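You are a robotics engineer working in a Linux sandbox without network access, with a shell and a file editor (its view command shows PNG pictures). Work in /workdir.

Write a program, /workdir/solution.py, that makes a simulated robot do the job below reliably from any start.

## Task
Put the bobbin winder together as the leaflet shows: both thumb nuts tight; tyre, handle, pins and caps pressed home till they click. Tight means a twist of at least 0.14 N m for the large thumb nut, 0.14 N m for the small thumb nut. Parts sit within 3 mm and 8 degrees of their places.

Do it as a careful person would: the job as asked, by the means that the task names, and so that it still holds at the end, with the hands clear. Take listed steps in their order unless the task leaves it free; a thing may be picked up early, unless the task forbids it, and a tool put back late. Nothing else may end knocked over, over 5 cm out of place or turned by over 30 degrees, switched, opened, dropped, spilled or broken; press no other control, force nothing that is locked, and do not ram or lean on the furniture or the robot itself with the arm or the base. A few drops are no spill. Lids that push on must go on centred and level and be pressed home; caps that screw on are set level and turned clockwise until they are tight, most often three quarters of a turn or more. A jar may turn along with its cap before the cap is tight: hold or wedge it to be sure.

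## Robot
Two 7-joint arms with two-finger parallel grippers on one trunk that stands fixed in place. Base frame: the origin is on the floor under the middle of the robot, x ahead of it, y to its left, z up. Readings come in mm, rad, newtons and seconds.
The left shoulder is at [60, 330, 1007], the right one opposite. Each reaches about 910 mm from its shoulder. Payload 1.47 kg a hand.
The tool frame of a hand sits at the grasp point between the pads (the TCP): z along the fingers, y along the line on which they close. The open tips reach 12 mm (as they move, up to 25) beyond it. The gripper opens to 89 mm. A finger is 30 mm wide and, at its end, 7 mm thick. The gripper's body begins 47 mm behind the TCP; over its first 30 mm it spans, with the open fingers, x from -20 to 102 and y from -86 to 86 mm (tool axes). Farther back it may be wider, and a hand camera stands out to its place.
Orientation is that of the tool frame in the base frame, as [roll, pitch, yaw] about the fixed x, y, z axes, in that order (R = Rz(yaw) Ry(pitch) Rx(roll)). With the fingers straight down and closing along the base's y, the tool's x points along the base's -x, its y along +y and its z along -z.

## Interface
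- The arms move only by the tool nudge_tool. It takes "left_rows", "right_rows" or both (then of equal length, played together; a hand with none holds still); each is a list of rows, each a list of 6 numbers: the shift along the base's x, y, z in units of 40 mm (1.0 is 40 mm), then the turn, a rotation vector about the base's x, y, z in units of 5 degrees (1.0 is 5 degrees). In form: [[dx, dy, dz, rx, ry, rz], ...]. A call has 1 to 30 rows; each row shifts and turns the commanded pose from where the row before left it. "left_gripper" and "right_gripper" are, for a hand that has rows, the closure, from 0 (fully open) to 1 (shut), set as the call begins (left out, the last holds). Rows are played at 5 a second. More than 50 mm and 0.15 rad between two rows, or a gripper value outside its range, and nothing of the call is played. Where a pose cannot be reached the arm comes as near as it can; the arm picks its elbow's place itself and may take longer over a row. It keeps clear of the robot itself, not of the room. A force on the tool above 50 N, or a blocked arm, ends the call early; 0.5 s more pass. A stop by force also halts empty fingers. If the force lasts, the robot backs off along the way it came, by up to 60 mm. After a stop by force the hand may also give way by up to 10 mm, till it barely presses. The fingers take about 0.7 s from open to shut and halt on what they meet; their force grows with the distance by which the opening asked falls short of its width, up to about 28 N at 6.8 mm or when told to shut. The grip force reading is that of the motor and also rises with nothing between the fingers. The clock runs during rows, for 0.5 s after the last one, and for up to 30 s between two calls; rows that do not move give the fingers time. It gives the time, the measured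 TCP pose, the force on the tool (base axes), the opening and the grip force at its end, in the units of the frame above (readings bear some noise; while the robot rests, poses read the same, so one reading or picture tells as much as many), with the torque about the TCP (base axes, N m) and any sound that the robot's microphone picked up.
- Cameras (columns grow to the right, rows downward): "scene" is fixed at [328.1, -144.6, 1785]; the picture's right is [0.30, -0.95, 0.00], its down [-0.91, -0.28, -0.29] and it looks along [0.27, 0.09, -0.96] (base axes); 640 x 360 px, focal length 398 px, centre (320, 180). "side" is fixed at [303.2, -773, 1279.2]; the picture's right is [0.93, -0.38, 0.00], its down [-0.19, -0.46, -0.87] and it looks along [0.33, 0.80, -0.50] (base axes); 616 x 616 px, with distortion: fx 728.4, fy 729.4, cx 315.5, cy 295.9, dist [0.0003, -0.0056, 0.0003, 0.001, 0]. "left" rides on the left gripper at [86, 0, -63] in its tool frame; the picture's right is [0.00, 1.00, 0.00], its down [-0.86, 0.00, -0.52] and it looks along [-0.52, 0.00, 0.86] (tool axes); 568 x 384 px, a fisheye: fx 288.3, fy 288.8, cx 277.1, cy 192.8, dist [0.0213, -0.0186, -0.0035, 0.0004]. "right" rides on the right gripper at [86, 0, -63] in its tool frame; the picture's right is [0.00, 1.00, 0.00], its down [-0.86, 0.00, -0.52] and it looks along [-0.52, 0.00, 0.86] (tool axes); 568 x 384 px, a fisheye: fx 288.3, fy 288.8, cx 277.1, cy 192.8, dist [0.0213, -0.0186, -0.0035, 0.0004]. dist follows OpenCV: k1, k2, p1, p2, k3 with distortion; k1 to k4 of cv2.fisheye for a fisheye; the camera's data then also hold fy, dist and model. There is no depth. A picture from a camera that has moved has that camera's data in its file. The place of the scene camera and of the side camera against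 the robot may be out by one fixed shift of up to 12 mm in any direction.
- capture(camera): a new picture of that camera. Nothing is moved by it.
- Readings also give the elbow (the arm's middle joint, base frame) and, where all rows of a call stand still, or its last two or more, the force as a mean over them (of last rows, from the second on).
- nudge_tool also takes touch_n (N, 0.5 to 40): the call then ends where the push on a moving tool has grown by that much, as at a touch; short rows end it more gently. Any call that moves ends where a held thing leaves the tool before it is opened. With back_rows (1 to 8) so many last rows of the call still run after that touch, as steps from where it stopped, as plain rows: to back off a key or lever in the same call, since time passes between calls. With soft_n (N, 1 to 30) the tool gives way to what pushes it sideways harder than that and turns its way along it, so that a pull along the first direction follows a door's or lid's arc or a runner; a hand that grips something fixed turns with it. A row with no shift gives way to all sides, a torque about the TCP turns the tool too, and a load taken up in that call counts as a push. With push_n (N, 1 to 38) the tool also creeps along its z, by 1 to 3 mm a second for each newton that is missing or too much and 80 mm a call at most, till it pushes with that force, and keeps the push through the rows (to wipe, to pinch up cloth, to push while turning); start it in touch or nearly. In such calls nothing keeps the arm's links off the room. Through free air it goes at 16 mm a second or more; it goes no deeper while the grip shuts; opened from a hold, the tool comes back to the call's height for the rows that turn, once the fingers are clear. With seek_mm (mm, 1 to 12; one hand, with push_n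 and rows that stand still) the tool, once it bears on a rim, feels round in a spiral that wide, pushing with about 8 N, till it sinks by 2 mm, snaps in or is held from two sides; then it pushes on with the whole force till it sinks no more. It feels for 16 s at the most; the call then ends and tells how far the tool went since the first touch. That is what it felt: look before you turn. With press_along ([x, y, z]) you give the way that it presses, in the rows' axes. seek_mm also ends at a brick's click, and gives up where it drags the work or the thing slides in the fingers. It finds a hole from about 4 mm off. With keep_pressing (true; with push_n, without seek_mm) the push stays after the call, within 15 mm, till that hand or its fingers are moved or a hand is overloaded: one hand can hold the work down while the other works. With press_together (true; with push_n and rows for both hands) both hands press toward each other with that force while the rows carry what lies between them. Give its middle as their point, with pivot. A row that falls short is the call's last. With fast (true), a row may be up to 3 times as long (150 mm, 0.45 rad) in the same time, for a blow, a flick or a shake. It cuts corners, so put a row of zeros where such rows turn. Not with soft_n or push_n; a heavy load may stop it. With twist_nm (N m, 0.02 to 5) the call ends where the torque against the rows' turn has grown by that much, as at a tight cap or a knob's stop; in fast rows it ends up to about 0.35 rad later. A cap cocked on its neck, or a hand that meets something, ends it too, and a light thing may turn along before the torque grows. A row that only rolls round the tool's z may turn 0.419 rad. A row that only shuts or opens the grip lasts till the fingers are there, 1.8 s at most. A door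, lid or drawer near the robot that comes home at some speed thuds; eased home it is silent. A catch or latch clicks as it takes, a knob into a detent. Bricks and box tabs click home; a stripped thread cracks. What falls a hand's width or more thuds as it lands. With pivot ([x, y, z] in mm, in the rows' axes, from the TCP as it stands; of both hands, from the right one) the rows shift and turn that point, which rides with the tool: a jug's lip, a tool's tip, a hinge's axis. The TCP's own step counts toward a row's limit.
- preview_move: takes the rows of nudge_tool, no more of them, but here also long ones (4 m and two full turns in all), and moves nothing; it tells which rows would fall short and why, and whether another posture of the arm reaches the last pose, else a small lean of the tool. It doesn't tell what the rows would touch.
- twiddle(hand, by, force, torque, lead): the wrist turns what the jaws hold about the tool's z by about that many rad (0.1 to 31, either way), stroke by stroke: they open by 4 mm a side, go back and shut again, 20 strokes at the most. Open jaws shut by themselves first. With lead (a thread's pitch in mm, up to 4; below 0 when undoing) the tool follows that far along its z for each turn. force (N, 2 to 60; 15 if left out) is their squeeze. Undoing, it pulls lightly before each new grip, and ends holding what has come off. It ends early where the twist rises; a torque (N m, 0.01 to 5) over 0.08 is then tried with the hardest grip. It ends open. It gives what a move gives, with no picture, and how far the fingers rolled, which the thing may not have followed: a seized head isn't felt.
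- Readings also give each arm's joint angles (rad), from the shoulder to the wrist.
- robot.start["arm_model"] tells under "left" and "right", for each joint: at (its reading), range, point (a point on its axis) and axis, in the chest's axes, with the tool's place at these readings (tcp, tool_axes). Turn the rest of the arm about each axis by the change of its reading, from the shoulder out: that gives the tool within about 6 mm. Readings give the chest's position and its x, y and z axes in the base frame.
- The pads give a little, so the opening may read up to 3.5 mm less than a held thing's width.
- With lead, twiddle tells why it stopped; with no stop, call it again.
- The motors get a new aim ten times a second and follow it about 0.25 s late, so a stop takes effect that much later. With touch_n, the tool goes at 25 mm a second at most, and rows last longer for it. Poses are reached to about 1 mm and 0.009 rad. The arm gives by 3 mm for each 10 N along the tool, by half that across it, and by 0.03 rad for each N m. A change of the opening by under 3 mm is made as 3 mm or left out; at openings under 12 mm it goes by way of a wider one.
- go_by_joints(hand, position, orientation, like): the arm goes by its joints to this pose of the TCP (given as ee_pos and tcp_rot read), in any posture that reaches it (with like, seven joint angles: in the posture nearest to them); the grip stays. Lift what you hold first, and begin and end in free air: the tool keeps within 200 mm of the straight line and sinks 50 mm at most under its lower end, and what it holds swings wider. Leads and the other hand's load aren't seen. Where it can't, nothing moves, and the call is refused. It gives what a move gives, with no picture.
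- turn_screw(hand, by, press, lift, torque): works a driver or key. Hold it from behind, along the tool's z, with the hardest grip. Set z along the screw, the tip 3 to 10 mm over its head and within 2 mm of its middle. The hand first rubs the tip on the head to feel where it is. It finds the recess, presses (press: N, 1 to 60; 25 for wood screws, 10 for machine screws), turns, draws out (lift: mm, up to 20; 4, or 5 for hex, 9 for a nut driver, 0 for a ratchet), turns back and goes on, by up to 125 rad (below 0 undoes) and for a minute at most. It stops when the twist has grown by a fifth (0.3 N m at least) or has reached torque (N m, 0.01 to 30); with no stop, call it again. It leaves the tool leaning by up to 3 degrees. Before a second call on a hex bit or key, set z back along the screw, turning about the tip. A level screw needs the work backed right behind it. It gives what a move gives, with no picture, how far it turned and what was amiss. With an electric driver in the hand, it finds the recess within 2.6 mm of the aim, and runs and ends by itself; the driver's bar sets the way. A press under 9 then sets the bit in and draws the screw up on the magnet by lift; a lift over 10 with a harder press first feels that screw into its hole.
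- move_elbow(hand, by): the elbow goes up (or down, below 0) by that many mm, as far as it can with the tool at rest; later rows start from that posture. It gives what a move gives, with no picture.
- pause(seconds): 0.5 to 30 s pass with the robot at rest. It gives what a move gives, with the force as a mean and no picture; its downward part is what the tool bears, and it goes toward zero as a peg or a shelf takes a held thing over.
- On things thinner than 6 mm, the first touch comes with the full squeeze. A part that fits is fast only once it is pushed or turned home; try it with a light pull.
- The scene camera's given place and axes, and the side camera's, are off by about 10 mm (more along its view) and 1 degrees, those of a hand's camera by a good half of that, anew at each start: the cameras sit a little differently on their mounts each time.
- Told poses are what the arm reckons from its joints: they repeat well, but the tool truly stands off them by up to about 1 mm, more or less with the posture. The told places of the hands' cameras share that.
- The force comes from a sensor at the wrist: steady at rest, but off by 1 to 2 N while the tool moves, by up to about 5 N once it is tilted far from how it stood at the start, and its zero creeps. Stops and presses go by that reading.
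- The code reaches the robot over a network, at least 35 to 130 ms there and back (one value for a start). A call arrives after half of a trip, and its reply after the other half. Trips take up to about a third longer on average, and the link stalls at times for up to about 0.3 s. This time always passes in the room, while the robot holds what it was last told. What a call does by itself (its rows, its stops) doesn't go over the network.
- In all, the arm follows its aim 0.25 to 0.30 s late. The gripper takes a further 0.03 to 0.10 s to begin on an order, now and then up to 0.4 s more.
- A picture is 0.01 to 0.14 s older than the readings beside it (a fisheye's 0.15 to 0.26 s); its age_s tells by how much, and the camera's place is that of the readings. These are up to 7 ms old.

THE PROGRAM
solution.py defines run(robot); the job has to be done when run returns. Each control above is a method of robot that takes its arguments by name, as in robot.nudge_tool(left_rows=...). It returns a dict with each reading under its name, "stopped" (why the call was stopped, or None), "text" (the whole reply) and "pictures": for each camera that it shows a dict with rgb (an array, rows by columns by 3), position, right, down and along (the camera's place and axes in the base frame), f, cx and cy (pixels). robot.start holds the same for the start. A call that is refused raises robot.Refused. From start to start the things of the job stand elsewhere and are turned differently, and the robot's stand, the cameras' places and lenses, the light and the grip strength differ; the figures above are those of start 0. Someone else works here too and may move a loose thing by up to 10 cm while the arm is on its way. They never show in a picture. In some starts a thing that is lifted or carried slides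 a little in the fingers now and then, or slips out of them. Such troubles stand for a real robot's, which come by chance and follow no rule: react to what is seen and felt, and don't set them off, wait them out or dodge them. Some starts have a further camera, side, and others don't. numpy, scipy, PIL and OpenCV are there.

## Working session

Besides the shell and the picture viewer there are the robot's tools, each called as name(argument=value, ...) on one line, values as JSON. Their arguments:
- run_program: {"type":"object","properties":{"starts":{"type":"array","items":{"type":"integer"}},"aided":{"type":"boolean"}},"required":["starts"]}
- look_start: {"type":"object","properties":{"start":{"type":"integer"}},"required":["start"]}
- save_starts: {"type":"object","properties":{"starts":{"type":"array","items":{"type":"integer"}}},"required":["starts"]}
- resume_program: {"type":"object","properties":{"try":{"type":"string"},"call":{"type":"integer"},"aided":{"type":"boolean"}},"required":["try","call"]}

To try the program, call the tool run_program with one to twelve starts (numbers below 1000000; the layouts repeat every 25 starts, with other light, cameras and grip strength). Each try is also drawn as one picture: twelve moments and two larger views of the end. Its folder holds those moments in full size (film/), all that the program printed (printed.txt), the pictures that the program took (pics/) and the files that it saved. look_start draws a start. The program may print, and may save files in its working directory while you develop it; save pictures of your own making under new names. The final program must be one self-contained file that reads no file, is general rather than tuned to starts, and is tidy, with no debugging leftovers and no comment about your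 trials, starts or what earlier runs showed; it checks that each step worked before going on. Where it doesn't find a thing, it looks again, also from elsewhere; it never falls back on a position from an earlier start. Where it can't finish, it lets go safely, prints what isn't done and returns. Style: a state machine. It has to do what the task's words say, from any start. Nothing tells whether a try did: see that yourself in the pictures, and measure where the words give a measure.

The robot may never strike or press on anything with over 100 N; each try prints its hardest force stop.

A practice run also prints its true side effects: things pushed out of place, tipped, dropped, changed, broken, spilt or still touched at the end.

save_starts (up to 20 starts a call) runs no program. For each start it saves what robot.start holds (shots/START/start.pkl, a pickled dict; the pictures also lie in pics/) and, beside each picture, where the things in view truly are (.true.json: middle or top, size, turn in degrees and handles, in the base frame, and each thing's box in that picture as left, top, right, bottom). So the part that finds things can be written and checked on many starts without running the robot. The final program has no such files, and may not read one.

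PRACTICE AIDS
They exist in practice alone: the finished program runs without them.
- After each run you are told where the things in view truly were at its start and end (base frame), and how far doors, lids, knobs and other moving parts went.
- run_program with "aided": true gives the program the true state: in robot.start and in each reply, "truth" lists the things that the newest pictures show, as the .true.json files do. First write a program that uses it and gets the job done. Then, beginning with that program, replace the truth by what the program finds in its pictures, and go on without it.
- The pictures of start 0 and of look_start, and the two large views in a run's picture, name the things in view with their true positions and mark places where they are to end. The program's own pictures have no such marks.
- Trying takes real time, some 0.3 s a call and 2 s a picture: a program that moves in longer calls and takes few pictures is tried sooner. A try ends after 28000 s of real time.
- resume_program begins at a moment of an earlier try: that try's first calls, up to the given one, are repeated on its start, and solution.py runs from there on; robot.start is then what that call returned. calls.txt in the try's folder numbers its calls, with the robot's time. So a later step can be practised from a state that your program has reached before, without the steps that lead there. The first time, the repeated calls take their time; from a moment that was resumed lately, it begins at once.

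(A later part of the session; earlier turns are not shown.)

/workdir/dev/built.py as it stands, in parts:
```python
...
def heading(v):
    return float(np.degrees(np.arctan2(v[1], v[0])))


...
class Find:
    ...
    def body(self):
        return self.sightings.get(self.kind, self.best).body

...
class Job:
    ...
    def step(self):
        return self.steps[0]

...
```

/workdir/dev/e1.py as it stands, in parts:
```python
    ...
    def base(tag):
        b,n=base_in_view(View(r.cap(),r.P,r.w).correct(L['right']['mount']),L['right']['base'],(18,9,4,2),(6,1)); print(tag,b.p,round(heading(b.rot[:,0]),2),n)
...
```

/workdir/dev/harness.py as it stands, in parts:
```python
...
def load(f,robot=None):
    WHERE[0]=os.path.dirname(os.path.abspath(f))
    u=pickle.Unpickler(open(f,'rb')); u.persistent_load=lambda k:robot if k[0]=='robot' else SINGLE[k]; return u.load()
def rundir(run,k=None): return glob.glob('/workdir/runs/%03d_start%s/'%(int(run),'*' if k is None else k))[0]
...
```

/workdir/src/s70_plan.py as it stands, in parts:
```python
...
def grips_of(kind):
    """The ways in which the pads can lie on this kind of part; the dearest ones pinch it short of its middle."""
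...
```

```bash
cd /workdir && grep -m3 "seen thread" runs/046_start20/out.txt; grep -E "^(PLAN|INSPECT)" runs/046_start20/out.txt | tail -4; cat src/s20_shape.py | sed -n 1,75p; python - <<'E'
import sys; sys.path.insert(0,'dev')
from harness import *
for k in KINDS: print(k.name,np.round(k.shape.rests),round(k.shape.tipping),len(grips_of(k)))
job,st=load(sorted(glob.glob(rundir(46,20)+'ck/*_PLAN.pkl'))[-14]); print(st,job.step.kind.name,job.target.body.centre,job.target.body.axis,[(t.p,heading(t.rot[:,0])) for t,_ in job.room.boards],job.room.front,job.room.base.p,BASE_HALF)
E
```

```text
   seen thread guide [843.9 316.9 747.6] moved [ 0.  -0.1  0.1] tilt 90 hd 87 m 0.50 c 0.66 thread_guide:42
   seen thread guide [844.  316.7 747.7] moved [ 0.1 -0.2  0.1] tilt 90 hd 87 m 0.52 c 0.65 thread_guide:46
   seen thread guide [843.9 317.1 747.4] moved [ 0.   0.  -0.2] tilt 90 hd 87 m 0.46 c 0.67 thread_guide:36
INSPECT #1744 thread guide t=2474 cpu=200
PLAN #1751 thread guide t=2484 cpu=201
INSPECT #1753 thread guide t=2490 cpu=201
PLAN #1759 thread guide t=2500 cpu=202
from s10_geom import *
# ----------------------------------------------------------------------------
# Turned shapes
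# ----------------------------------------------------------------------------


class Shape:
    """A turned body, given by its profile: (radius, height) corners from the foot's bore outward, up and back in.

    Points in the shape's own frame have z along its axis and their origin at half its height.
    """

    CELL = 0.1

    def __init__(self, profile):
        corners = np.array(profile, float)
        self.height = corners[:, 1].max()
        self.radius = corners[:, 0].max()
        self.size = float(np.hypot(self.radius, self.height / 2))
        self.corners = corners - [0, self.height / 2]
        self.next = np.roll(self.corners, -1, 0)
        side = self.next - self.corners
        self.length = np.linalg.norm(side, axis=1)
        self.normal = np.c_[side[:, 1], -side[:, 0]] / self.length[:, None]
        self.real = np.maximum(self.corners[:, 0], self.next[:, 0]) > 0
        grid = np.zeros((int(self.height / self.CELL) + 5, int(self.radius / self.CELL) + 5), np.uint8)
        cv2.fillPoly(grid, [np.round(corners / self.CELL + [0, 2]).astype(np.int32)], 1)
        self.solid = cv2.erode(grid, np.ones((3, 3), np.uint8)) > 0
        self.outlines = {}

    def seen(self, points, eye):
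        """Which of these points on the surface the body does not hide from the eye."""
        steps = np.r_[0.4, np.arange(0.8, 2 * self.size, 0.8)]
        path = points[:, None] + unit(eye - points)[:, None] * steps[:, None]
        col = np.minimum(np.hypot(path[..., 0], path[..., 1]) / self.CELL, self.solid.shape[1] - 1).astype(int)
        row = np.clip((path[..., 2] + self.height / 2) / self.CELL + 2.5, 0, self.solid.shape[0] - 1).astype(int)
        return ~self.solid[row, col].any(1)

    def outline(self, polar, distance):
        """Points, tangents and weights of the edges that an eye in the x-z plane sees."""
        key = (int(round(polar / 3)), int(round(np.log(distance) / 0.2)))
        if key not in self.outlines:
            eye = np.exp(0.2 * key[1]) * np.array([sind(3 * key[0] + 0.1), 0, cosd(3 * key[0] + 0.1)])
            pieces = [*self._rims(eye), *self._flanks(eye)]
            points, tangents, weights = (np.concatenate(column) for column in zip(*pieces))
            keep = weights > 0
            keep[keep] = self.seen(points[keep], eye)
            self.outlines[key] = points[keep], tangents[keep], weights[keep]
        return self.outlines[key]

    def _rims(self, eye):
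        for i, (r, z) in enumerate(self.corners):
            if r == 0:
                continue
            count = int(np.clip(2.2 * r, 10, 48))
            a = (np.arange(count) + 0.5) * 2 * np.pi / count
            radial = np.c_[np.cos(a), np.sin(a), np.zeros(count)]
            points, tangents = radial * r + z * UP, cross(UP, radial)
            sight = unit(eye - points)
            before, after = self.normal[i - 1], self.normal[i]
            facing = [((radial * n[0] + n[1] * UP) * sight).sum(1) > 0 for n in (before, after)]
            convex = before[0] * after[1] - before[1] * after[0] > 0
            crease = 0.5 * (before @ after < cosd(30))
            weight = np.where(facing[0] != facing[1], 1.0 * convex, crease * facing[0])
            yield points, tangents, weight * np.linalg.norm(cross(tangents, sight), axis=1) * 2 * np.pi * r / count

    def _flanks(self, eye):
        for a, b, n, length in zip(self.corners, self.next, self.normal, self.length):
            if n[0] < 0.2 or length < 1.2:
                continue
            cosine = (n @ a - n[1] * eye[2]) / (n[0] * eye[0])
            if abs(cosine) < 1:
                count = int(np.ceil(length / 2.8))
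                rz = a + (b - a) * ((np.arange(count) + 0.5) / count)[:, None]
                for sign in (1, -1):
spacer [  0.  90. 180.] 63 3366
bobbin spindle [  0. 100.] 49 1603
rubber tyre [  0. 180.] 72 3024
drive wheel [  0.  90. 180.] 80 497
large thumb nut [  0.  90. 180.] 44 3530
crank handle [  0.  88. 180.] 23 3992
tension disc [  0. 180.] 67 2788
tension spring [  0.  90. 180.] 47 3820
small thumb nut [  0.  90. 180.] 43 3485
spool pin [99.] 6 3516
thread guide [ 90. 180.] 5 4018
felt pad [  0. 180.] 83 3026
brass bobbin [  0.  90. 180.] 59 3900
cotton spool [  0.  90. 180.] 33 4088
bobbin cap [  0.  90. 180.] 48 3778
spool cap [  0.  90. 180.] 68 3694
State.PLAN thread guide [844.02 316.7  747.67] [0.05 1.   0.  ] [(array([697.96, 264.97, 748.6 ]), -0.1), (array([ 702.36, -294.9 ,  748.6 ]), 0.13333333333333333)] 507.1584019082968 [736.86 -10.21 756.6 ] [ 60. 120.]
```

```bash
cd /workdir && ls && wc -l src/* && cat src/s80_job.py | sed -n 1,420p
```

```text
dev
pics
runs
shots
solution.py
src
start0
      0 src/__pycache__
      6 src/head.txt
    120 src/s10_geom.py
    137 src/s20_shape.py
    136 src/s25_parts.py
    248 src/s30_view.py
    172 src/s35_base.py
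    104 src/s40_kin.py
    176 src/s45_room.py
    351 src/s50_find.py
    224 src/s60_arm.py
    382 src/s70_plan.py
    646 src/s80_job.py
   2702 totalwc: src/__pycache__: Is a directory
```

```bash
cd /workdir && sed -n 1,330p src/s80_job.py
```

```text
from s70_plan import *
# ----------------------------------------------------------------------------
# The job, as a state machine
# ----------------------------------------------------------------------------

# Views for calibrating: shift from the base's middle toward the arm, lean, roll and distance.
CALIBRATION_VIEWS = ((0, 31, 0, 230), (40, 20, 70, 200), (40, 15, 130, 190), (0, 48, 0, 200),
                     (40, 20, -70, 200), (40, 15, -130, 190), (50, 15, 0, 190))
SEAT_SLACK = 1.5        # the hand is planned to stop this far short of the seat
LEAST_TWIST, AMPLE_TWIST = 0.16, 0.2    # N m
LIGHT_PUSH, HELD_PUSH, PUSH = 7.0, 24.0, 37.0
CRANK_SLACK = 3.5
MOST_SETBACKS, MOST_SURVEYS, MOST_LOOKS, MOST_MOVES = 14, 6, 30, 20     # for each step
MOST_PRESSES, MOST_FLIPS, MOST_TURNS = 3, 4, 10


class State(Enum):
    CALIBRATE = auto()      # find the base, and from it how each camera sits on its hand
    SURVEY = auto()         # map the table and find the loose parts
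    INSPECT = auto()        # look closely at the part that is next
    PLAN = auto()           # choose a grip, or a neighbour that has to go first
    PICK = auto()
    SET_DOWN = auto()       # leave the part on the table, to be gripped anew
    FIT = auto()            # bring the part onto its post
    PRESS = auto()
    SCREW = auto()
    VERIFY = auto()
    TURN_WHEEL = auto()     # bring the crank to where the leaflet shows it
    RECOVER = auto()
    LEAVE = auto()
    END = auto()


class Job:
    """Each state is the method of the same name, which returns the next state or raises a Setback."""

    def __init__(self, robot):
        self.arms = [Arm(robot, side) for side in ('left', 'right')]
        self.arm = self.arms[0]     # the one that is away from home
        self.room = None
        self.steps = list(LEAFLET)  # still to do
        self.finds = []
        self.errands = []           # finds to be moved aside first
        self.target = self.carry = None
        self.proud = 0.0            # how far the part on its post still is above its seat
        self.seated = False         # whether the hand has felt it go home
        self.pin_lean = np.zeros(3)
        self.flaws = []
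        self.count = Counter()

    def run(self, state=State.CALIBRATE):
        while state is not State.END:
            HOOKS.get('state', lambda *a: 0)(self, state)  #DEV
            try:
                state = getattr(self, state.name.lower())()
            except Exception as setback:
                HOOKS.get('error', lambda *a: 0)(setback)  #DEV
                print(f'Setback in {state.name}: {setback}')
                self.count['setbacks'] += 1
                beyond = self.count['setbacks'] - MOST_SETBACKS
                state = State.RECOVER if beyond <= 0 else State.LEAVE if beyond <= 3 else State.END
        undone = '; '.join(self.flaws + [f'the {step.kind.name} is not fitted' for step in self.steps])
        print(f'Not done: {undone}.' if undone else 'The bobbin winder is put together.')

    @property
    def step(self):
        return self.steps[0]

    # --- helpers

    def planner(self, body):
        return Planner(self.arms, self.room, body, self.count['misses'])

    def use(self, arm):
        """Gives the table to this arm."""
        if arm is not self.arm:
            self.arm.travel(self.arm.home, self.room)
        self.arm = arm
        return arm

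    def spend(self, what, most):
        """Counts an attempt, and tells whether it is still allowed in this step."""
        self.count[what] += 1
        return self.count[what] <= most

    def sort_finds(self):
        """Decides what each find is, and enters the likely ones in the room."""
        identify(self.finds, [step.kind for step in self.steps if step not in self.room.fitted])
        self.room.loose = [find.body for find in self.finds if find.kind or find.best.score > CLEAR_SCORE]

    def replace_find(self, old, new):
        self.finds = [find for find in self.finds + [new] if find not in (old, None)]
        self.errands = [new if find is old else find for find in self.errands if new or find is not old]
        self.sort_finds()

    def note(self, body):
        """Enters a part whose place is known, and gives its find."""
        find = Find({body.kind: Sighting(body, 1.0, 1.0, CLEAR_SCORE)})
        self.replace_find(None, find)
        return find

    def track_base(self, view, point):
        """Brings the base to where this view sees it, most exactly at this point; gives the shift there."""
        base = self.room.base
        seen, count = base_in_view(view, base)
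        for guess in base_guesses(view, base.p[2])[:2]:
            if guess.rot[:, 0] @ base.rot[:, 0] < 0:
                guess = guess.turned(turn([0, 0, 180]), guess.p)
            other, other_count = base_in_view(view, guess, (9, 5, 3, 2), (3.0, 0.25))
            if other_count > max(count + 12, 45):
                seen, count = other, other_count
        spot = base.into(point)[:2]
        if count >= 45:
            seen = levelled(seen, spot)
            if norm(seen.out([*spot, 0]) - base.out([*spot, 0])) < 2.5:
                seen = base.toward(seen, min((count - 30) / 45, 1))
            self.room.move_base(Pose(np.r_[seen.p[:2], base.p[2]], seen.rot))
        log('   base', count, self.room.base.p, round(heading(self.room.base.rot[:, 0]), 2))  #DEV
        return self.room.base.out([*spot, 0]) - base.out([*spot, 0])

    def close_views(self, body):
        """Two close views of the body, by the arm that is at work if it is not much the farther one."""
        planner = self.planner(body)
        for arm in sorted(self.arms, key=lambda arm: norm(arm.joints.shoulder - body.centre) - 60 * (arm is self.arm)):
            poses = planner.viewpoints(arm)
            if poses:
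                self.use(arm)
                views = []
                for pose in sorted(poses, key=lambda pose: norm(rotvec_of(pose.rot @ arm.pose.rot.T))):
                    arm.travel(pose, self.room, 0)
                    views.append(arm.look())
                return views
        return []

    def hover(self, stance, aside=0):
        """Brings the hand over a body on the base, and gives the stance's pose as the base is seen from there."""
        arm = self.use(stance.arm)
        arm.travel(stance.pose.shifted(UP * (HOVER + self.proud) + aside), self.room, stance.opening)
        shift = self.track_base(arm.look(), stance.body.centre)
        if norm(shift) > 8:
            raise Setback('the base has been moved')
        return stance.pose.shifted(shift)

    def finishing(self):
        """The state that follows once the part is on its post."""
        return State.SCREW if self.step.finish is Finish.SCREW and not self.seated else State.VERIFY

    def step_done(self):
        print(f'Fitted: {self.steps.pop(0).kind.name}')
        self.count.clear()
        self.seated, self.proud = False, 0.0
        return State.INSPECT if self.steps else State.LEAVE

    # --- getting to know the place

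    def calibrate(self):
        for arm in self.arms:
            if not arm.is_at(arm.home):
                arm.swing(arm.home, arm.joints.posture(arm.home, 0)[0])
            arm.open_to(0)
        for arm in self.arms:
            if not arm.calibrated:
                self.calibrate_camera(self.use(arm))
        return State.SURVEY

    def locate_base(self, arm, heights):
        """Looks for the base from high up, from one place after the other."""
        for ahead, aside in ((620, -200), (620, 50), (470, -200), (470, 50), (560, -400)):
            pose = aimed(arm.joints.shoulder + [ahead, arm.sign * aside, -250], hand_frame(0, 31), 380)
            arm.swing(pose, arm.joints.posture(pose, 0)[0])
            base = search_base(arm.look(), heights)
            if base:
                return base
        raise Setback('the base is not in sight')

    def calibrate_camera(self, arm):
        base = self.locate_base(arm, arm.joints.shoulder[2] - 250 + np.array([0, -30, 30, -60, 60, -90]))
        room, views = Room(base), []
        for aside, lean, roll, distance in CALIBRATION_VIEWS:
            point = base.p + [0, arm.sign * aside, 0]
            poses = [aimed(point, hand_frame(arm.joints.azimuth(point), lean + more, roll), distance)
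                     for more in range(0, 30, 5)]
            poses = [pose.shifted(UP * max(base.p[2] + 100 - pose.p[2], 0)) for pose in poses]
            pose = next((pose for pose in poses if arm.posture(pose, room)[0] is not None), None)
            if pose:
                arm.travel(pose, room)
                views.append(arm.look())
        _, base, trusted = calibrate(views, base)
        if not trusted:
            raise Setback(f'the pictures of the {arm.side} camera do not agree')
        room = Room(faced(base, views))
        arm.mount, base, _ = calibrate(views, room.base, self.feel_height(arm, room))
        arm.cast = colour_cast([view.correct(arm.mount) for view in views], base)
        log('  calibrated', arm.side, arm.mount, base.p, room.base.p)  #DEV
        if self.room is None:
            self.room = Room(base)
        else:
            gap = self.room.base.p - base.p
            arm.offset = gap if norm(gap) < 4 else gap * UP
            self.room.move_base(base.shifted(arm.offset))
        arm.calibrated = True
        arm.rest()

    def feel_height(self, arm, room):
        """Touches bare places of the base with the finger tips, and gives its height, or None."""
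        for spot in ((-38, 15 * arm.sign - 10), (38, -25)):
            point = room.base.out([*spot, 0])
            rot = hand_frame(arm.joints.azimuth(point), 20 if spot[0] > 0 else 15)
            pose = Pose(point - rot @ [-PAD_HALF, 0, tip_reach(0)], rot)
            if arm.posture(pose, room)[0] is not None:
                arm.travel(pose.shifted(UP * HOVER), room)
                arm.descend(pose.shifted(UP * 5), 4, 0)
                if not arm.stopped:
                    arm.shift(-UP * 10, pace=0.5, touch_n=3)
                touched = arm.stopped
                arm.rest()
                height = arm.pose.out(hand_points(arm.width)[0])[:, 2].min()
                arm.rise(HOVER + 10)
                if touched and abs(height - point[2]) < 4:
                    return height
        return None

    def survey(self):
        if not self.spend('surveys', MOST_SURVEYS):
            return State.LEAVE
        room, views = self.room, []
        if self.finds or room.fitted:
            self.arm.travel(self.arm.home, room)
            base = self.locate_base(self.arm, [room.base.p[2]])
            if base.rot[:, 0] @ room.base.rot[:, 0] < 0:
                base = base.turned(turn([0, 0, 180]), base.p)
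            if norm(base.p[:2] - room.base.p[:2]) > 2:
                room.move_base(Pose(np.r_[base.p[:2], room.base.p[2]], base.rot))
        other = self.count['surveys'] % 2 == 0
        for arm in sorted(self.arms, key=lambda arm: arm is not self.arm):
            views += self.sweep_table(self.use(arm), other)
        mosaic = Mosaic(views, room)
        area = map_room(mosaic, room)
        kinds = [step.kind for step in self.steps if step not in room.fitted]
        self.finds = find_parts(views, mosaic, area, room, kinds)
        self.sort_finds()
        HOOKS.get('survey', lambda *a: 0)(self, views)  #DEV
        self.errands = [find for find in self.finds if find.kind and self.will_be_shut_in(find.body)]
        return State.INSPECT

    def sweep_table(self, arm, other):
        """Views from above of the arm's half of the table; `other` takes them from between the usual places."""
        room, relief, views = self.room, self.room.overview(), []
        for row, aside in enumerate(range(0 if other else 60, 600, 140)):
            for ahead in ((-225, -110, 10) if other else (-170, -50, 70))[::-1 if row % 2 else 1]:
                point = np.array([room.base.p[0] + ahead, room.base.p[1] + arm.sign * aside, room.table])
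                pose = aimed(point, hand_frame(arm.joints.azimuth(point) / 2, 31), 200 if other else 220)
                pose = pose.shifted(UP * max(32 - relief.gap(pose.out(arm.cloud(0)), 12), 0))
                if arm.posture(pose, room)[0] is not None:
                    arm.travel(pose, room, 0)
                    views.append(arm.look())
        return views

    def will_be_shut_in(self, body):
        """Whether the parts that go on the base before this one will make it much harder to grip."""
        if norm(body.centre - self.room.base.p) > 280:
            return False
        later = copy.copy(self.room)
        earlier = itertools.takewhile(lambda step: step.kind is not body.kind, LEAFLET)
        later.fitted = {step: self.room.seat_of(step) for step in earlier}
        cost = Planner(self.arms, later, body).grasp_cost()
        return cost > 6 and cost > Planner(self.arms, self.room, body).grasp_cost() + 2.5

    # --- fetching a part

    def inspect(self):
        kind = self.step.kind
        choices = [find for find in self.finds if find.kind is kind]
        needed = sum(step.kind is kind for step in self.steps)
        if self.seated and sum(find.claim(kind) > 0.85 for find in choices) < needed:
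            self.room.fitted[self.step] = self.room.seat_of(self.step)
            self.sort_finds()
            return self.step_done()
        self.seated = False
        best = max(choices, key=lambda find: find.claim(kind), default=None)
        if best is None or best.trust < 0.3 and self.count['surveys'] < MOST_SURVEYS:
            return State.SURVEY
        self.target = self.look_closely(self.errands[-1] if self.errands else self.rival(best) or best)
        if self.target in self.errands or self.target and self.target.kind is kind and not self.rival(self.target):
            return State.PLAN
        return State.INSPECT if self.spend('looks', MOST_LOOKS) else State.LEAVE

    def rival(self, find):
        """If this find is doubtful even from near by: another one that might be the part, and has had no close look."""
        kind = self.step.kind
        rivals = [other for other in self.finds if not other.close and other.kind is None and other.claim(kind) > 0.25]
        doubtful = find.close and find.claim(kind) < 0.75
        return max(rivals, key=lambda other: other.claim(kind)) if doubtful and rivals else None

    def look_closely(self, old):
        """Replaces the find by what close views show there, which may be nothing."""
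        views = self.close_views(old.body)
        new = find_again(old, views, self.room, [step.kind for step in self.steps])
        HOOKS.get('inspect', lambda *a: 0)(self, old, new, views)  #DEV
        if new:
            sightings = {kind: seen for kind, seen in new.sightings.items() if new.claim(kind) > 0.45}
            new = Find(sightings, close=True, trust=old.trust) if sightings else None
        self.replace_find(old, new)
        if new and new.kind is WHEEL:
            new.body.crank = find_crank(new.body, views, False, range(0, 360, 2))[0]
        return new

    def plan(self):
        if not self.spend('moves', MOST_MOVES):
            return State.LEAVE
        body = self.target.body
        planner = self.planner(body)
        hindrance = self.hindrance(planner)
        if hindrance:
            self.errands.append(hindrance)
            return State.INSPECT
        if self.target in self.errands:
            self.errands.remove(self.target)
            self.carry = planner.aside()
            return State.PICK if self.carry else State.INSPECT
        seat = self.room.seat_of(self.step)
        self.carry = planner.first_carry(replace(seat, centre=seat.centre + UP * SEAT_SLACK))
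        if not self.carry:
            raise Setback(f'there is no way to grip the {body.kind.name}')
        return State.PICK

    def hindrance(self, planner):
        """A loose neighbour that lies on the target or keeps the fingers from it, or None."""
        body = planner.body
        near = [find for find in self.finds if find.body in self.room.loose and find.body is not body
```

```bash
cd /workdir && sed -n 331,650p src/s80_job.py
```

```text
                and find not in self.errands and not self.count[find.kind]
                and norm(find.body.centre - body.centre) < body.shape.size + find.body.shape.size + 35]
        own = Relief(body.centre, 150, np.inf)
        own.heights[own.cells(body.points())] = body.centre[2]
        gains = {find: 10.0 * np.any(find.body.points()[:, 2] > own.under(find.body.points()) + 3) for find in near}
        cost = planner.grasp_cost() if near else 0
        if cost > 7:
            gains = {find: max(gain, cost - planner.grasp_cost([find.body])) for find, gain in gains.items()}
        worst = max(gains, key=gains.get, default=None)
        if worst is None or gains[worst] < 3:
            return None
        self.count[worst.kind] += 1
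        return worst

    def pick(self):
        take = self.carry.take
        arm, body = self.use(take.arm), take.body
        log('  carry %.1f grip %.1f' % (self.carry.cost, take.grip.cost), take, self.carry.put)  #DEV
        arm.travel(take.pose.shifted(UP * HOVER), self.room, take.opening)
        patch = Patch(arm.look(), body.centre, body.shape.size + 10)
        fit = refine(body.shape, [patch], Fit(body.centre, body.axis), spread=(1.2, 1.2, 0.3), lean=0.5)
        show(patch, body.shape, fit, 'hover'); log('   hover', fit.centre - body.centre, '%.2f %.0f' % (fit.match, fit.evidence))  #DEV
        if fit.match < 0.16 and fit.evidence < -4:
            raise Setback(f'the {body.kind.name} is no longer there')
        shift = (fit.centre - body.centre) * [1, 1, 0] * np.clip(fit.match / 0.15 - 1, 0, 1)
        pose = take.pose.shifted(shift)
        arm.descend(pose, 4)
        if not arm.is_at(pose, 2.5):
            raise Setback(f'the fingers met something on their way to the {body.kind.name}')
        arm.grip(take.grip.width, body.kind.name)
        arm.held = replace(body, centre=body.centre + shift).moved(arm.pose.inverse())
        arm.held.centre[1], arm.held.axis = 0, unit(arm.held.axis * [1, 0, 1])
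        self.replace_find(self.target, None)
        arm.rise(HOVER, pace=8)
        on_base = (np.abs(self.room.base.into(self.carry.put.body.centre)[:2]) < BASE_HALF).all()
        return State.FIT if on_base else State.SET_DOWN

    def set_down(self):
        self.lay_down(self.carry.put)
        return State.INSPECT

    def lay_down(self, put):
        arm = self.arm
        arm.travel(put.pose.shifted(UP * HOVER), self.room)
        arm.descend(put.pose.shifted(-UP * 3), 2.5, 9)
        body = replace(put.body, centre=np.r_[arm.load().centre[:2], put.body.centre[2]])
        if angle(body.axis, UP) < body.shape.tipping:
            rise = body.shape.height / 2 - body.shape.depth(body.axis)
            body = replace(body, centre=body.centre + UP * rise, axis=UP)
        arm.open_to(put.opening)
        self.note(body)
        arm.rise(HOVER)

    # --- mounting it

    def fit(self):
        arm, step = self.arm, self.step
        arm.clicked = False
        for reach in (1.5, 2.8, 4.0):
            zero = self.line_up()
            if self.thread_on(zero, reach):
                break
        else:
            raise Setback(f'the {step.kind.name} does not go onto its place')
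        if step.post is SPOOL_SOCKET and step.kind is not SPOOL_PIN:
            arm.glide(self.poised(self.foot_height()), pace=0.5)    # the pin has play in its socket: draw it upright
        arm.descend(self.poised(step.seat - 3, False), 4, 9)
        if step.finish is Finish.CLICK:
            arm.bear_down(zero, HELD_PUSH, self.poised(step.seat - 1.5).p[2])
        elif step.finish is Finish.REST and self.foot_height() > step.seat + 2.5:
            arm.bear_down(zero, LIGHT_PUSH, self.poised(step.seat + 1).p[2])
        self.proud = max(self.foot_height() - step.seat, 0)
        self.seated = arm.clicked if step.finish is Finish.CLICK else step.finish is Finish.REST and self.proud < 4
        self.room.fitted[step] = replace(self.room.seat_of(step), crank=arm.load().crank)
        arm.open_to(self.carry.put.opening)
        arm.rise(HOVER)
        return self.finishing()

    def thread_on(self, zero, reach):
        """Dabs the part at its post, then at places round it, and tells whether it has found its way on."""
        arm, entry = self.arm, self.step.entry
        rim, aim = entry, self.pin_lean * (self.step.post is SPOOL_SOCKET)
        for offset in [aim] + [aim + reach * level(yaw) for yaw in range(0, 360, 360 // int(4 * reach))]:
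            arm.glide_free(self.poised(rim + 3).shifted(offset), pace=5)
            arm.descend(self.poised(entry - 4).shifted(offset), 4, 8)
            rim = max(rim, self.foot_height())
            if arm.stopped:
                arm.bear_down(zero, LIGHT_PUSH, self.poised(entry - 3.5).p[2])
            if arm.clicked or self.foot_height() < max(rim - 3.5, entry - 2.8):
                return True
            arm.shift(UP * (rim + 3 - self.foot_height()), pace=5)
        return False

    def line_up(self):
        """Holds the part over its post, looks at both, and brings it down to just above the entry."""
        arm, step, room, put = self.arm, self.step, self.room, self.carry.put
        for _ in range(2):
            seat = room.seat_of(step)
            top = max(room.relief(seat.centre, 80).under(seat.points()).max(), room.base.p[2] + step.entry)
            pose = put.pose.shifted(seat.centre - put.body.centre + UP * (top + 14 - seat.foot[2]))
            if norm((pose.p - arm.pose.p)[:2]) < 8 and arm.is_at(pose, 60):
                arm.glide(pose)
            else:
                arm.travel(pose, room)
            view = arm.look()
            if norm(self.track_base(view, seat.centre)) < 8:
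                break
        if step.post is CRANK_POST:
            crank, match = find_crank(room.part(WHEEL), [view], False, np.arange(-8, 8.1, 0.5))
            log('   crank', heading(room.part(WHEEL).crank), heading(crank), match)  #DEV
            room.part(WHEEL).crank = crank if match > 0.25 else room.part(WHEEL).crank
        self.look_in_hand(view)
        zero = arm.force
        arm.glide_free(self.poised(top + 8 - room.base.p[2]), pace=5)
        return zero

    def look_in_hand(self, view):
        """Corrects where the part sits between the fingers, also if it has slid."""
        arm, load = self.arm, self.arm.load()
        patch = Patch(view, load.centre, load.shape.size + 16)
        closing = arm.pose.rot[:, 1]
        was_up = arm.pose.rot @ self.carry.take.pose.rot[2]
        sideways = unit(cross(closing, was_up))
        frame = np.array([sideways, closing, cross(sideways, closing)]).T
        fit = refine(load.shape, [patch], Fit(load.centre, load.axis), spread=(2, 0.7, 0.5), lean=1, frame=frame)
        slid = max((refine(load.shape, [patch], Fit(load.centre - UP * down, load.axis), spread=(1.5, 0.7, 1.5), lean=1,
                           frame=frame) for down in (-3, 0, 3, 6, 9)), key=lambda fit: fit.evidence)
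        show(patch, load.shape, fit, 'held'); log('   held', fit.centre - load.centre, '%.1f m %.2f' % (angle(fit.axis, load.axis), fit.match), 'slid', slid.centre - load.centre, '%.1f m %.2f' % (angle(slid.axis, load.axis), slid.match))  #DEV
        if slid.match > fit.match + (0.12 if norm(slid.centre - load.centre) > 4 else 0.25):
            fit = slid
        if fit.match > 0.2:
            arm.held = replace(load, centre=fit.centre, axis=fit.axis).moved(arm.pose.inverse())

    def poised(self, height, centred=True):
        """The tool's pose that holds the part upright with its foot this high over the base, by default at its post."""
        load, seat = self.arm.load(), self.room.seat_of(self.step)
        upright = self.arm.pose.turned(turn_between(load.axis, UP), load.foot)
        return upright.shifted((seat.foot + UP * (height - self.step.seat) - load.foot) * [centred, centred, 1])

    def foot_height(self):
        return self.arm.load().foot[2] - self.room.base.p[2]

    def press(self):
        self.count['presses'] += 1
        seat, seen = self.room.fitted[self.step], self.target.body
        stance = self.planner(seat).press()
        if not stance:
            raise Setback(f'the fingers cannot get at the {seat.kind.name}')
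        log('  press', stance)  #DEV
        lean = seen.axis * [1, 1, 0]
        home = self.hover(stance, lean * seat.shape.height).shifted(-UP * PRESS_START)
        arm, anchor = self.arm, home.p
        arm.clicked, zero = False, arm.force
        arm.descend(home.shifted(lean * seat.kind.push_face[0] - UP * 3), 4, self.proud + 8)
        if seat.kind.stem:
            arm.shift(UP * 1.5)
            arm.grip(seat.kind.stem, seat.kind.name)
            closing, anchor = arm.pose.rot[:, 1], None
            arm.shift(np.zeros(3), closing * (rotvec_of(turn_between(seen.axis, UP)) @ closing),
                      pivot=(seen.foot - arm.pose.p).tolist())
        arm.bear_down(zero, PUSH, home.p[2] - 3, anchor)
        self.seated, self.proud = arm.clicked, 0.0
        arm.open_to(stance.opening)
        arm.rise(HOVER)
        return State.VERIFY

    def screw(self):
        step, nut = self.step, self.room.fitted[self.step]
        stance = self.planner(nut).sweep(105)
        if not stance:
            raise Setback(f'the fingers cannot get at the {nut.kind.name}')
        log('  sweep', stance.sweep, stance)  #DEV
        start, arm = self.hover(stance), self.arm
        arm.descend(start.shifted(UP * self.proud), 4)
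        feed = step.pitch * stance.sweep / 360
        for stroke in range(int((self.proud + 3 * step.pitch) / feed)):
            for _ in range(2):
                if not arm.is_at(start.shifted(UP * self.proud), 1.0):
                    arm.orbit(start.shifted(UP * self.proud), nut.centre + UP * self.proud)
            zero = arm.force, arm.torque
            arm.grip(stance.grip.width, nut.kind.name)
            arm.shift(-UP * (feed + (stroke < 2)), [0, 0, -stance.sweep], pivot=(nut.centre - arm.pose.p).tolist(),
                      twist_nm=0.12)
            self.proud = max(self.proud - feed, 0)
            self.seated = bool(arm.stopped) and self.tighten(nut, zero)
            arm.open_to(stance.opening)
            if self.seated:
                break
        arm.rise(HOVER)
        return State.VERIFY

    def tighten(self, nut, zero):
        """Turns on in small steps till the twist is ample or the fingers slip; tells whether the nut is tight."""
        arm, twists = self.arm, [0.0]
        for _ in range(16):
            twists.append((arm.torque - zero[1] + cross(arm.pose.p - nut.centre, arm.force - zero[0]) / 1000)[2])
            log('   twist %.3f' % twists[-1])  #DEV
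            if np.mean(twists[-2:]) > AMPLE_TWIST:
                return True
            arm.shift(np.zeros(3), [0, 0, -2], pivot=(nut.centre - arm.pose.p).tolist())
        return np.median(twists[-8:]) > LEAST_TWIST

    def verify(self):
        step, room = self.step, self.room
        seat = room.fitted[step]
        views = self.close_views(seat)
        if not views:
            raise Setback(f'no camera gets near the {seat.kind.name}')
        self.track_base(views[-1], seat.centre)
        if step.post in (WHEEL_POST, CRANK_POST) and room.part(WHEEL):
            wheel = room.part(WHEEL)
            crank, match = find_crank(wheel, views, step.post is CRANK_POST, np.arange(0, 360, 1.5))
            log('   crank', wheel.crank is not None and heading(wheel.crank), heading(crank), match)  #DEV
            wheel.crank = crank if match > 0.2 else wheel.crank
            seat.centre = room.seat_of(step).centre
        seen = find_on_post(step, seat, views)
        HOOKS.get('verify', lambda *a: 0)(self, seat, seen, views)  #DEV
        self.proud = max(seen.body.centre[2] - seat.centre[2], 0)
        if seen.match < 0.24 or seen.colour < 0.15 or seen.body.centre[2] < seat.centre[2] - 3:
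            del room.fitted[step]
            return State.SURVEY
        if step.finish is Finish.SCREW and not (self.seated and self.proud < 3):
            self.seated = False
            raise Setback(f'the {step.kind.name} is not tight yet')
        if step.finish is Finish.CLICK and not self.seated and self.count['presses'] < MOST_PRESSES:
            self.target = Find({step.kind: seen})
            return State.PRESS
        if self.proud > (3 if not self.seated else 6 if step.finish is Finish.REST else np.inf):
            if self.spend('doubts', 1):
                raise Setback(f'the {step.kind.name} does not seem to be all the way down')
            return self.take_back(seen.body, Planner.aside)
        if step.finish is Finish.CLICK and not self.seated and step.kind.reversible and self.spend('flips', MOST_FLIPS):
            return self.take_back(seat, Planner.turn_over)  # its faces look alike, but only one of them catches
        if step.post in (WHEEL_POST, CRANK_POST) and room.part(WHEEL) and abs(self.crank_error()) > CRANK_SLACK:
            if self.spend('turns', MOST_TURNS):
                return State.TURN_WHEEL
            if step.kind is HANDLE:
                self.flaws.append('the crank does not point as in the leaflet')
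        if step.finish is Finish.CLICK and not self.seated:
            self.flaws.append(f'the {step.kind.name} has not clicked')
        if step.kind in (SPOOL_PIN, FELT, SPOOL):
            self.pin_lean = find_pin_tip(room.part(SPOOL_PIN), 9 if step.kind is SPOOL else 50, views)
        if step.kind is SPOOL and norm(find_felt(room.part(FELT), seat, views)) > 4:
            self.flaws.append('the felt pad has slid aside under the spool')
        return self.step_done()

    def take_back(self, body, plan):
        """Has the step's part lifted off its post and laid down by this plan, to be fitted anew."""
        del self.room.fitted[self.step]
        self.seated, self.count['presses'], self.count['doubts'] = False, 0, 0
        self.target = self.note(body)
        self.carry = plan(self.planner(body))
        return State.PICK if self.carry else State.INSPECT

    def crank_error(self):
        return wrap(heading(self.room.part(WHEEL).crank) - heading(self.room.base.rot[:, 0]) - CRANK_HEADING)

    def turn_wheel(self):
        wheel, error = self.room.part(WHEEL), self.crank_error()
        stance = self.planner(wheel).sweep(abs(error))
        if not stance:
            self.count['turns'] = MOST_TURNS
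            return State.VERIFY
        log('  wheel', error, stance.sweep, stance)  #DEV
        by = -np.clip(error, -stance.sweep, stance.sweep)
        if by > 0:
            stance = replace(stance, pose=stance.pose.turned(turn([0, 0, -stance.sweep]), wheel.centre))
        self.proud = 0.0
        pose, arm = self.hover(stance), self.arm
        arm.descend(pose, 4)
        if not arm.is_at(pose, 2.5):
            raise Setback('the fingers met something on their way to the hub')
        arm.grip(stance.grip.width, 'hub')
        arm.shift(np.zeros(3), [0, 0, by], pivot=(wheel.centre - arm.pose.p).tolist(), twist_nm=0.5)
        wheel.crank = turn([0, 0, by]) @ wheel.crank
        arm.open_to(stance.opening)
        arm.rise(HOVER)
        return State.VERIFY

    # --- when things go wrong, and at the end

    def let_go(self):
        """Takes the hand up and away, leaves what it holds on the table, and brings the arm home."""
        arm = self.arm
        if arm.gripping and arm.held is None:
            arm.open_to(arm.width + 6)
        if arm.pose.p[2] < arm.home.p[2] - 20:
            arm.shift(UP * 50, pace=10)
        if arm.held is not None:
            self.lay_down(self.planner(arm.held).put_down(arm) or self.carry.take)
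        if self.room:
            arm.travel(arm.home, self.room)

    def recover(self):
        self.let_go()
        if not all(arm.calibrated for arm in self.arms):
            return State.CALIBRATE
        if self.target in self.finds:
            self.target.trust /= 2
            self.sort_finds()
        lost, self.arm.lost, seat = self.arm.lost, None, self.room.seat_of(self.step)
        self.count['misses'] += lost is None
        if lost and lost.kind is seat.kind and norm((lost.centre - seat.centre)[:2]) < 12:
            self.room.fitted[self.step] = seat
            return State.VERIFY
        return self.finishing() if self.step in self.room.fitted else State.INSPECT

    def leave(self):
        self.let_go()
        for arm in self.arms:
            arm.open_to(OPEN)
        return State.END


def run(robot):
    Job(robot).run()
```

```bash
cd /workdir && cat src/s60_arm.py
```

```text
from s50_find import *
# ----------------------------------------------------------------------------
# One arm
# ----------------------------------------------------------------------------

CAMERA = np.array([86.0, 0.0, -63.0])
SIGHT = np.array([-0.517, 0.0, 0.856])
LINK_FLOOR = 85.0
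STILL = np.zeros(6)
LIFTS = ((0, 0), (25, 25), (25, 0), (0, 25), (50, 50), (50, 0), (0, 50), (80, 80), (120, 120))   # at each end of a way


class Setback(Exception):
    """A move did not work out as planned."""


class Arm:
    """An arm with its latest readings, its camera, and the part that it holds (in the tool's frame)."""

    def __init__(self, robot, side):
        self.robot, self.side = robot, side
        self.sign = 1 if side == 'left' else -1
        self.joints = Kinematics(robot.start['arm_model'][side], np.array(robot.start['chest position']))
        self.home = Pose(self.joints.shoulder + [340, self.sign * 150, 15], hand_frame(self.sign * 20, 0))
        self.mount = np.zeros(6)
        self.cast = np.zeros(2, np.float32)
        self.offset = np.zeros(3)   # from this arm's own reckoning to the room's
        self.held = self.lost = None
        self.gripping = self.clicked = self.calibrated = False
        self.read(robot.start)

    def read(self, reply):
        def value(name):
            return np.array(reply[f'{self.side}_{name}'], float)

        self.pose = Pose(value('ee_pos') + self.offset, Rotation.from_euler('xyz', value('tcp_rot')).as_matrix())
        self.angles, self.force, self.torque = value('joint angles'), value('wrist_force'), value('torque')
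        self.width = float(value('gripper_width'))
        self.stopped = reply.get('stopped')
        self.clicked |= bool(re.search('heard:.*(snap|click)', reply.get('text', '')))

    def call(self, control, **arguments):
        self.read(getattr(self.robot, control)(**arguments))
        if self.held is not None and (self.width < 3 or 'left the tool' in str(self.stopped)):
            self.lost, self.held = self.load(), None
            raise Setback(f'the {self.lost.kind.name} slipped out of the fingers')

    def play(self, rows, width=None, **options):
        """Plays rows of shifts (mm) and turns (degrees)."""
        options[f'{self.side}_rows'] = (np.array(rows) / [40, 40, 40, 5, 5, 5]).tolist()
        if width is not None:
            options[f'{self.side}_gripper'] = float(np.clip(1 - width / OPEN, 0, 1))
        self.call('nudge_tool', **options)

    def shift(self, by, rotvec=(0, 0, 0), pace=25.0, **options):
        count = int(np.clip(np.ceil(max(norm(by) / pace, norm(rotvec) / 8)), 1, 30))
        self.play([np.r_[by, rotvec] / count] * count, **options)

    def glide(self, pose, **options):
        """Goes to the pose in a straight line."""
        self.shift(pose.p - self.pose.p, rotvec_of(pose.rot @ self.pose.rot.T), **options)

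    def orbit(self, pose, hub):
        """Goes to the pose so that the point which ends at the hub goes straight."""
        pivot = self.pose.rot @ pose.into(hub)
        self.shift(hub - self.pose.p - pivot, rotvec_of(pose.rot @ self.pose.rot.T), pivot=pivot.tolist())

    def descend(self, pose, touch, slow=6.0):
        """Comes down to the pose, the last few millimetres slowly, and stops at a touch."""
        if self.pose.p[2] > pose.p[2] + slow + 1:
            self.glide(pose.shifted(UP * slow), pace=5, touch_n=touch + 2)
            if self.stopped:
                return
        self.glide(pose, pace=1.0, touch_n=touch)

    def bear_down(self, zero, most, floor, anchor=None):
        """Pushes down till a click, this force or this height, and eases off again.

        The outstretched arm yields by about a millimetre for each newton, and outward by a third of that. The tool
        gives way to side forces, so that the push stays straight, or else keeps near the anchor.
        """
        rot, way = self.pose.rot, np.zeros(6)
        inward = -level(self.joints.azimuth(self.pose.p))
        for count in range(30):
            force = self.force - zero
            if self.clicked or force[2] > most or self.pose.p[2] < floor:
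                break
            down = 0 if norm(force[:2]) > 2.5 and count % 3 else min(most + 1 - force[2], 4 if force[2] > 1.5 else 2.5)
            move = 0.3 * force * [1, 1, 0] + down * (0.3 * inward * (force[2] > 1.5) - UP)
            if anchor is not None and force[2] > 3:
                move += np.clip(0.8 * (anchor - self.pose.p), -2, 2) * [1, 1, 0]
            step = np.r_[move, 0.7 * rotvec_of(rot @ self.pose.rot.T)]
            self.shift(step[:3], step[3:], pace=2.5)
            if self.stopped:
                return
            way += step
        share = np.clip((self.force[2] - zero[2]) / max(-way[2], 1), 0, 1)
        if share * way[2] < -1.5:
            self.shift(-share * way[:3], -share * way[3:], pace=6)

    def rise(self, height, pace=12.0):
        """Goes straight up by this much."""
        self.glide_free(self.pose.shifted(UP * height), pace=pace)

    def glide_free(self, pose, **options):
        """Glides through what should be free air."""
        for _ in range(2):
            self.glide(pose, **options)
            if self.is_at(pose, 5) or self.stopped and 'left the tool' not in self.stopped:
                break
        if not self.is_at(pose, 6):
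            raise Setback(f'the {self.side} arm fell short: {self.stopped}')

    def swing(self, pose, angles):
        """Goes to the pose by the joints; if the robot declines, by rows along the same way."""
        try:
            self.call('go_by_joints', hand=self.side, position=(pose.p - self.offset).tolist(), like=angles.tolist(),
                      orientation=Rotation.from_matrix(pose.rot).as_euler('xyz').tolist())
        except self.robot.Refused:
            way = self.joints.way(self.pose, self.angles, angles, 61)
            rows = [np.r_[b.p - a.p, rotvec_of(b.rot @ a.rot.T)] for a, b in zip(way, way[1:])]
            self.play(rows[:30])
            if self.is_at(way[30], 15):
                self.play(rows[30:])
        if self.stopped or not self.is_at(pose, 15):
            raise Setback(f'the {self.side} arm was stopped on its way: {self.stopped}')

    def open_to(self, width):
        self.held, self.gripping = None, False
        if abs(self.width - width) > 1.5:
            self.play([STILL], width)

    def grip(self, width, name):
        """Shuts the jaws on something that should be this wide."""
        self.gripping = True
        self.play([STILL], 0)
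        if not width - 5 < self.width < width + 2.5:
            raise Setback(f'the fingers did not get hold of the {name}')

    def rest(self):
        self.call('pause', seconds=0.5)

    def look(self):
        self.rest()
        picture = self.robot.capture(camera=self.side)['pictures'][self.side]
        picture = {**picture, 'position': picture['position'] + self.offset}
        return View(picture, self.pose, self.width, self.cast).correct(self.mount)

    def is_at(self, pose, within=3.0):
        return norm(pose.p - self.pose.p) < within and norm(rotvec_of(pose.rot @ self.pose.rot.T)) < within

    def load(self):
        """The held part, in the room's frame."""
        return self.held.moved(self.pose)

    def cloud(self, width=None):
        """Points of the hand and of what it holds, in the tool's frame; also those at this other opening."""
        carried = [] if self.held is None else [self.held.points()[::15]]
        return np.concatenate([*hand_points(self.width), *carried, *([] if width is None else hand_points(width))])

    def posture(self, pose, room):
        return self.joints.posture(pose, room.table + LINK_FLOOR)

    def travel(self, pose, room, width=None):
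        """Goes to a pose in free air: straight up if need be, across by the joints, and straight down.

        The jaws are set to the width once they are clear of everything.
        """
        relief, cloud, origin = room.overview(), self.cloud(width), self.pose

        def gap(place):
            return relief.gap(place.out(cloud), 12)

        for rise, fall in LIFTS:
            start = origin.shifted(UP * (rise + max(30 - gap(origin), 0)))
            end = pose.shifted(UP * (fall + max(30 - gap(pose), 0)))
            if self._legs(start, self.angles, end, room, gap):
                self.climb(start, room)
                legs = gap(self.pose) > 5 and self._legs(self.pose, self.angles, end, room, gap)
                if legs:
                    break
        else:
            raise Setback(f'the {self.side} arm finds no free way')
        if width is not None:
            self.open_to(width)
        for stop, angles in legs:
            if not self.is_at(stop, 1.5):
                self.swing(stop, angles)
        if not self.is_at(pose, 1.5):
            self.glide_free(pose)

    def climb(self, pose, room):
        """Goes up to the pose; by the joints if the straight way ends at a joint's stop."""
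        if not self.is_at(pose):
            self.glide(pose)
        angles = self.posture(pose, room)[0]
        if not self.is_at(pose, 8) and angles is not None and np.abs(angles - self.angles).max() < 0.8:
            self.swing(pose, angles)

    def _legs(self, start, angles, end, room, gap, splits=2):
        """Stops on a way by the joints that sags little and stays free, or None."""
        goal = self.posture(end, room)[0]
        if goal is None:
            return None
        way = self.joints.way(start, angles, goal, 25)
        sag = min(start.p[2], end.p[2]) - min(place.p[2] for place in way)
        stray = np.linalg.norm([place.p for place in way] - np.linspace(start.p, end.p, len(way)), axis=1).max()
        if sag < 35 and stray < 150 and min(map(gap, way)) > min(20, gap(start) - 1):
            return [(end, goal)]
        halfway = (start.p + end.p + 2 * way[12].p) / 4
        middle = Pose(np.r_[halfway[:2], max(start.p[2], end.p[2]) + 10], way[12].rot)
        for inward in (0, 50) if splits else ():
            stop = middle.shifted(-inward * level(self.joints.azimuth(middle.p)))
            stop = stop.shifted(UP * max(30 - gap(stop), 0))
            first = self._legs(start, angles, stop, room, gap, splits - 1)
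            second = first and self._legs(stop, first[-1][1], end, room, gap, splits - 1)
            if second:
                return first + second
        return None


def aimed(point, rot, distance, sight=SIGHT):
    """The tool's pose that has this point on a line of sight of its camera, by default in the picture's middle."""
    return Pose(point - rot @ (CAMERA + distance * sight), rot)
```

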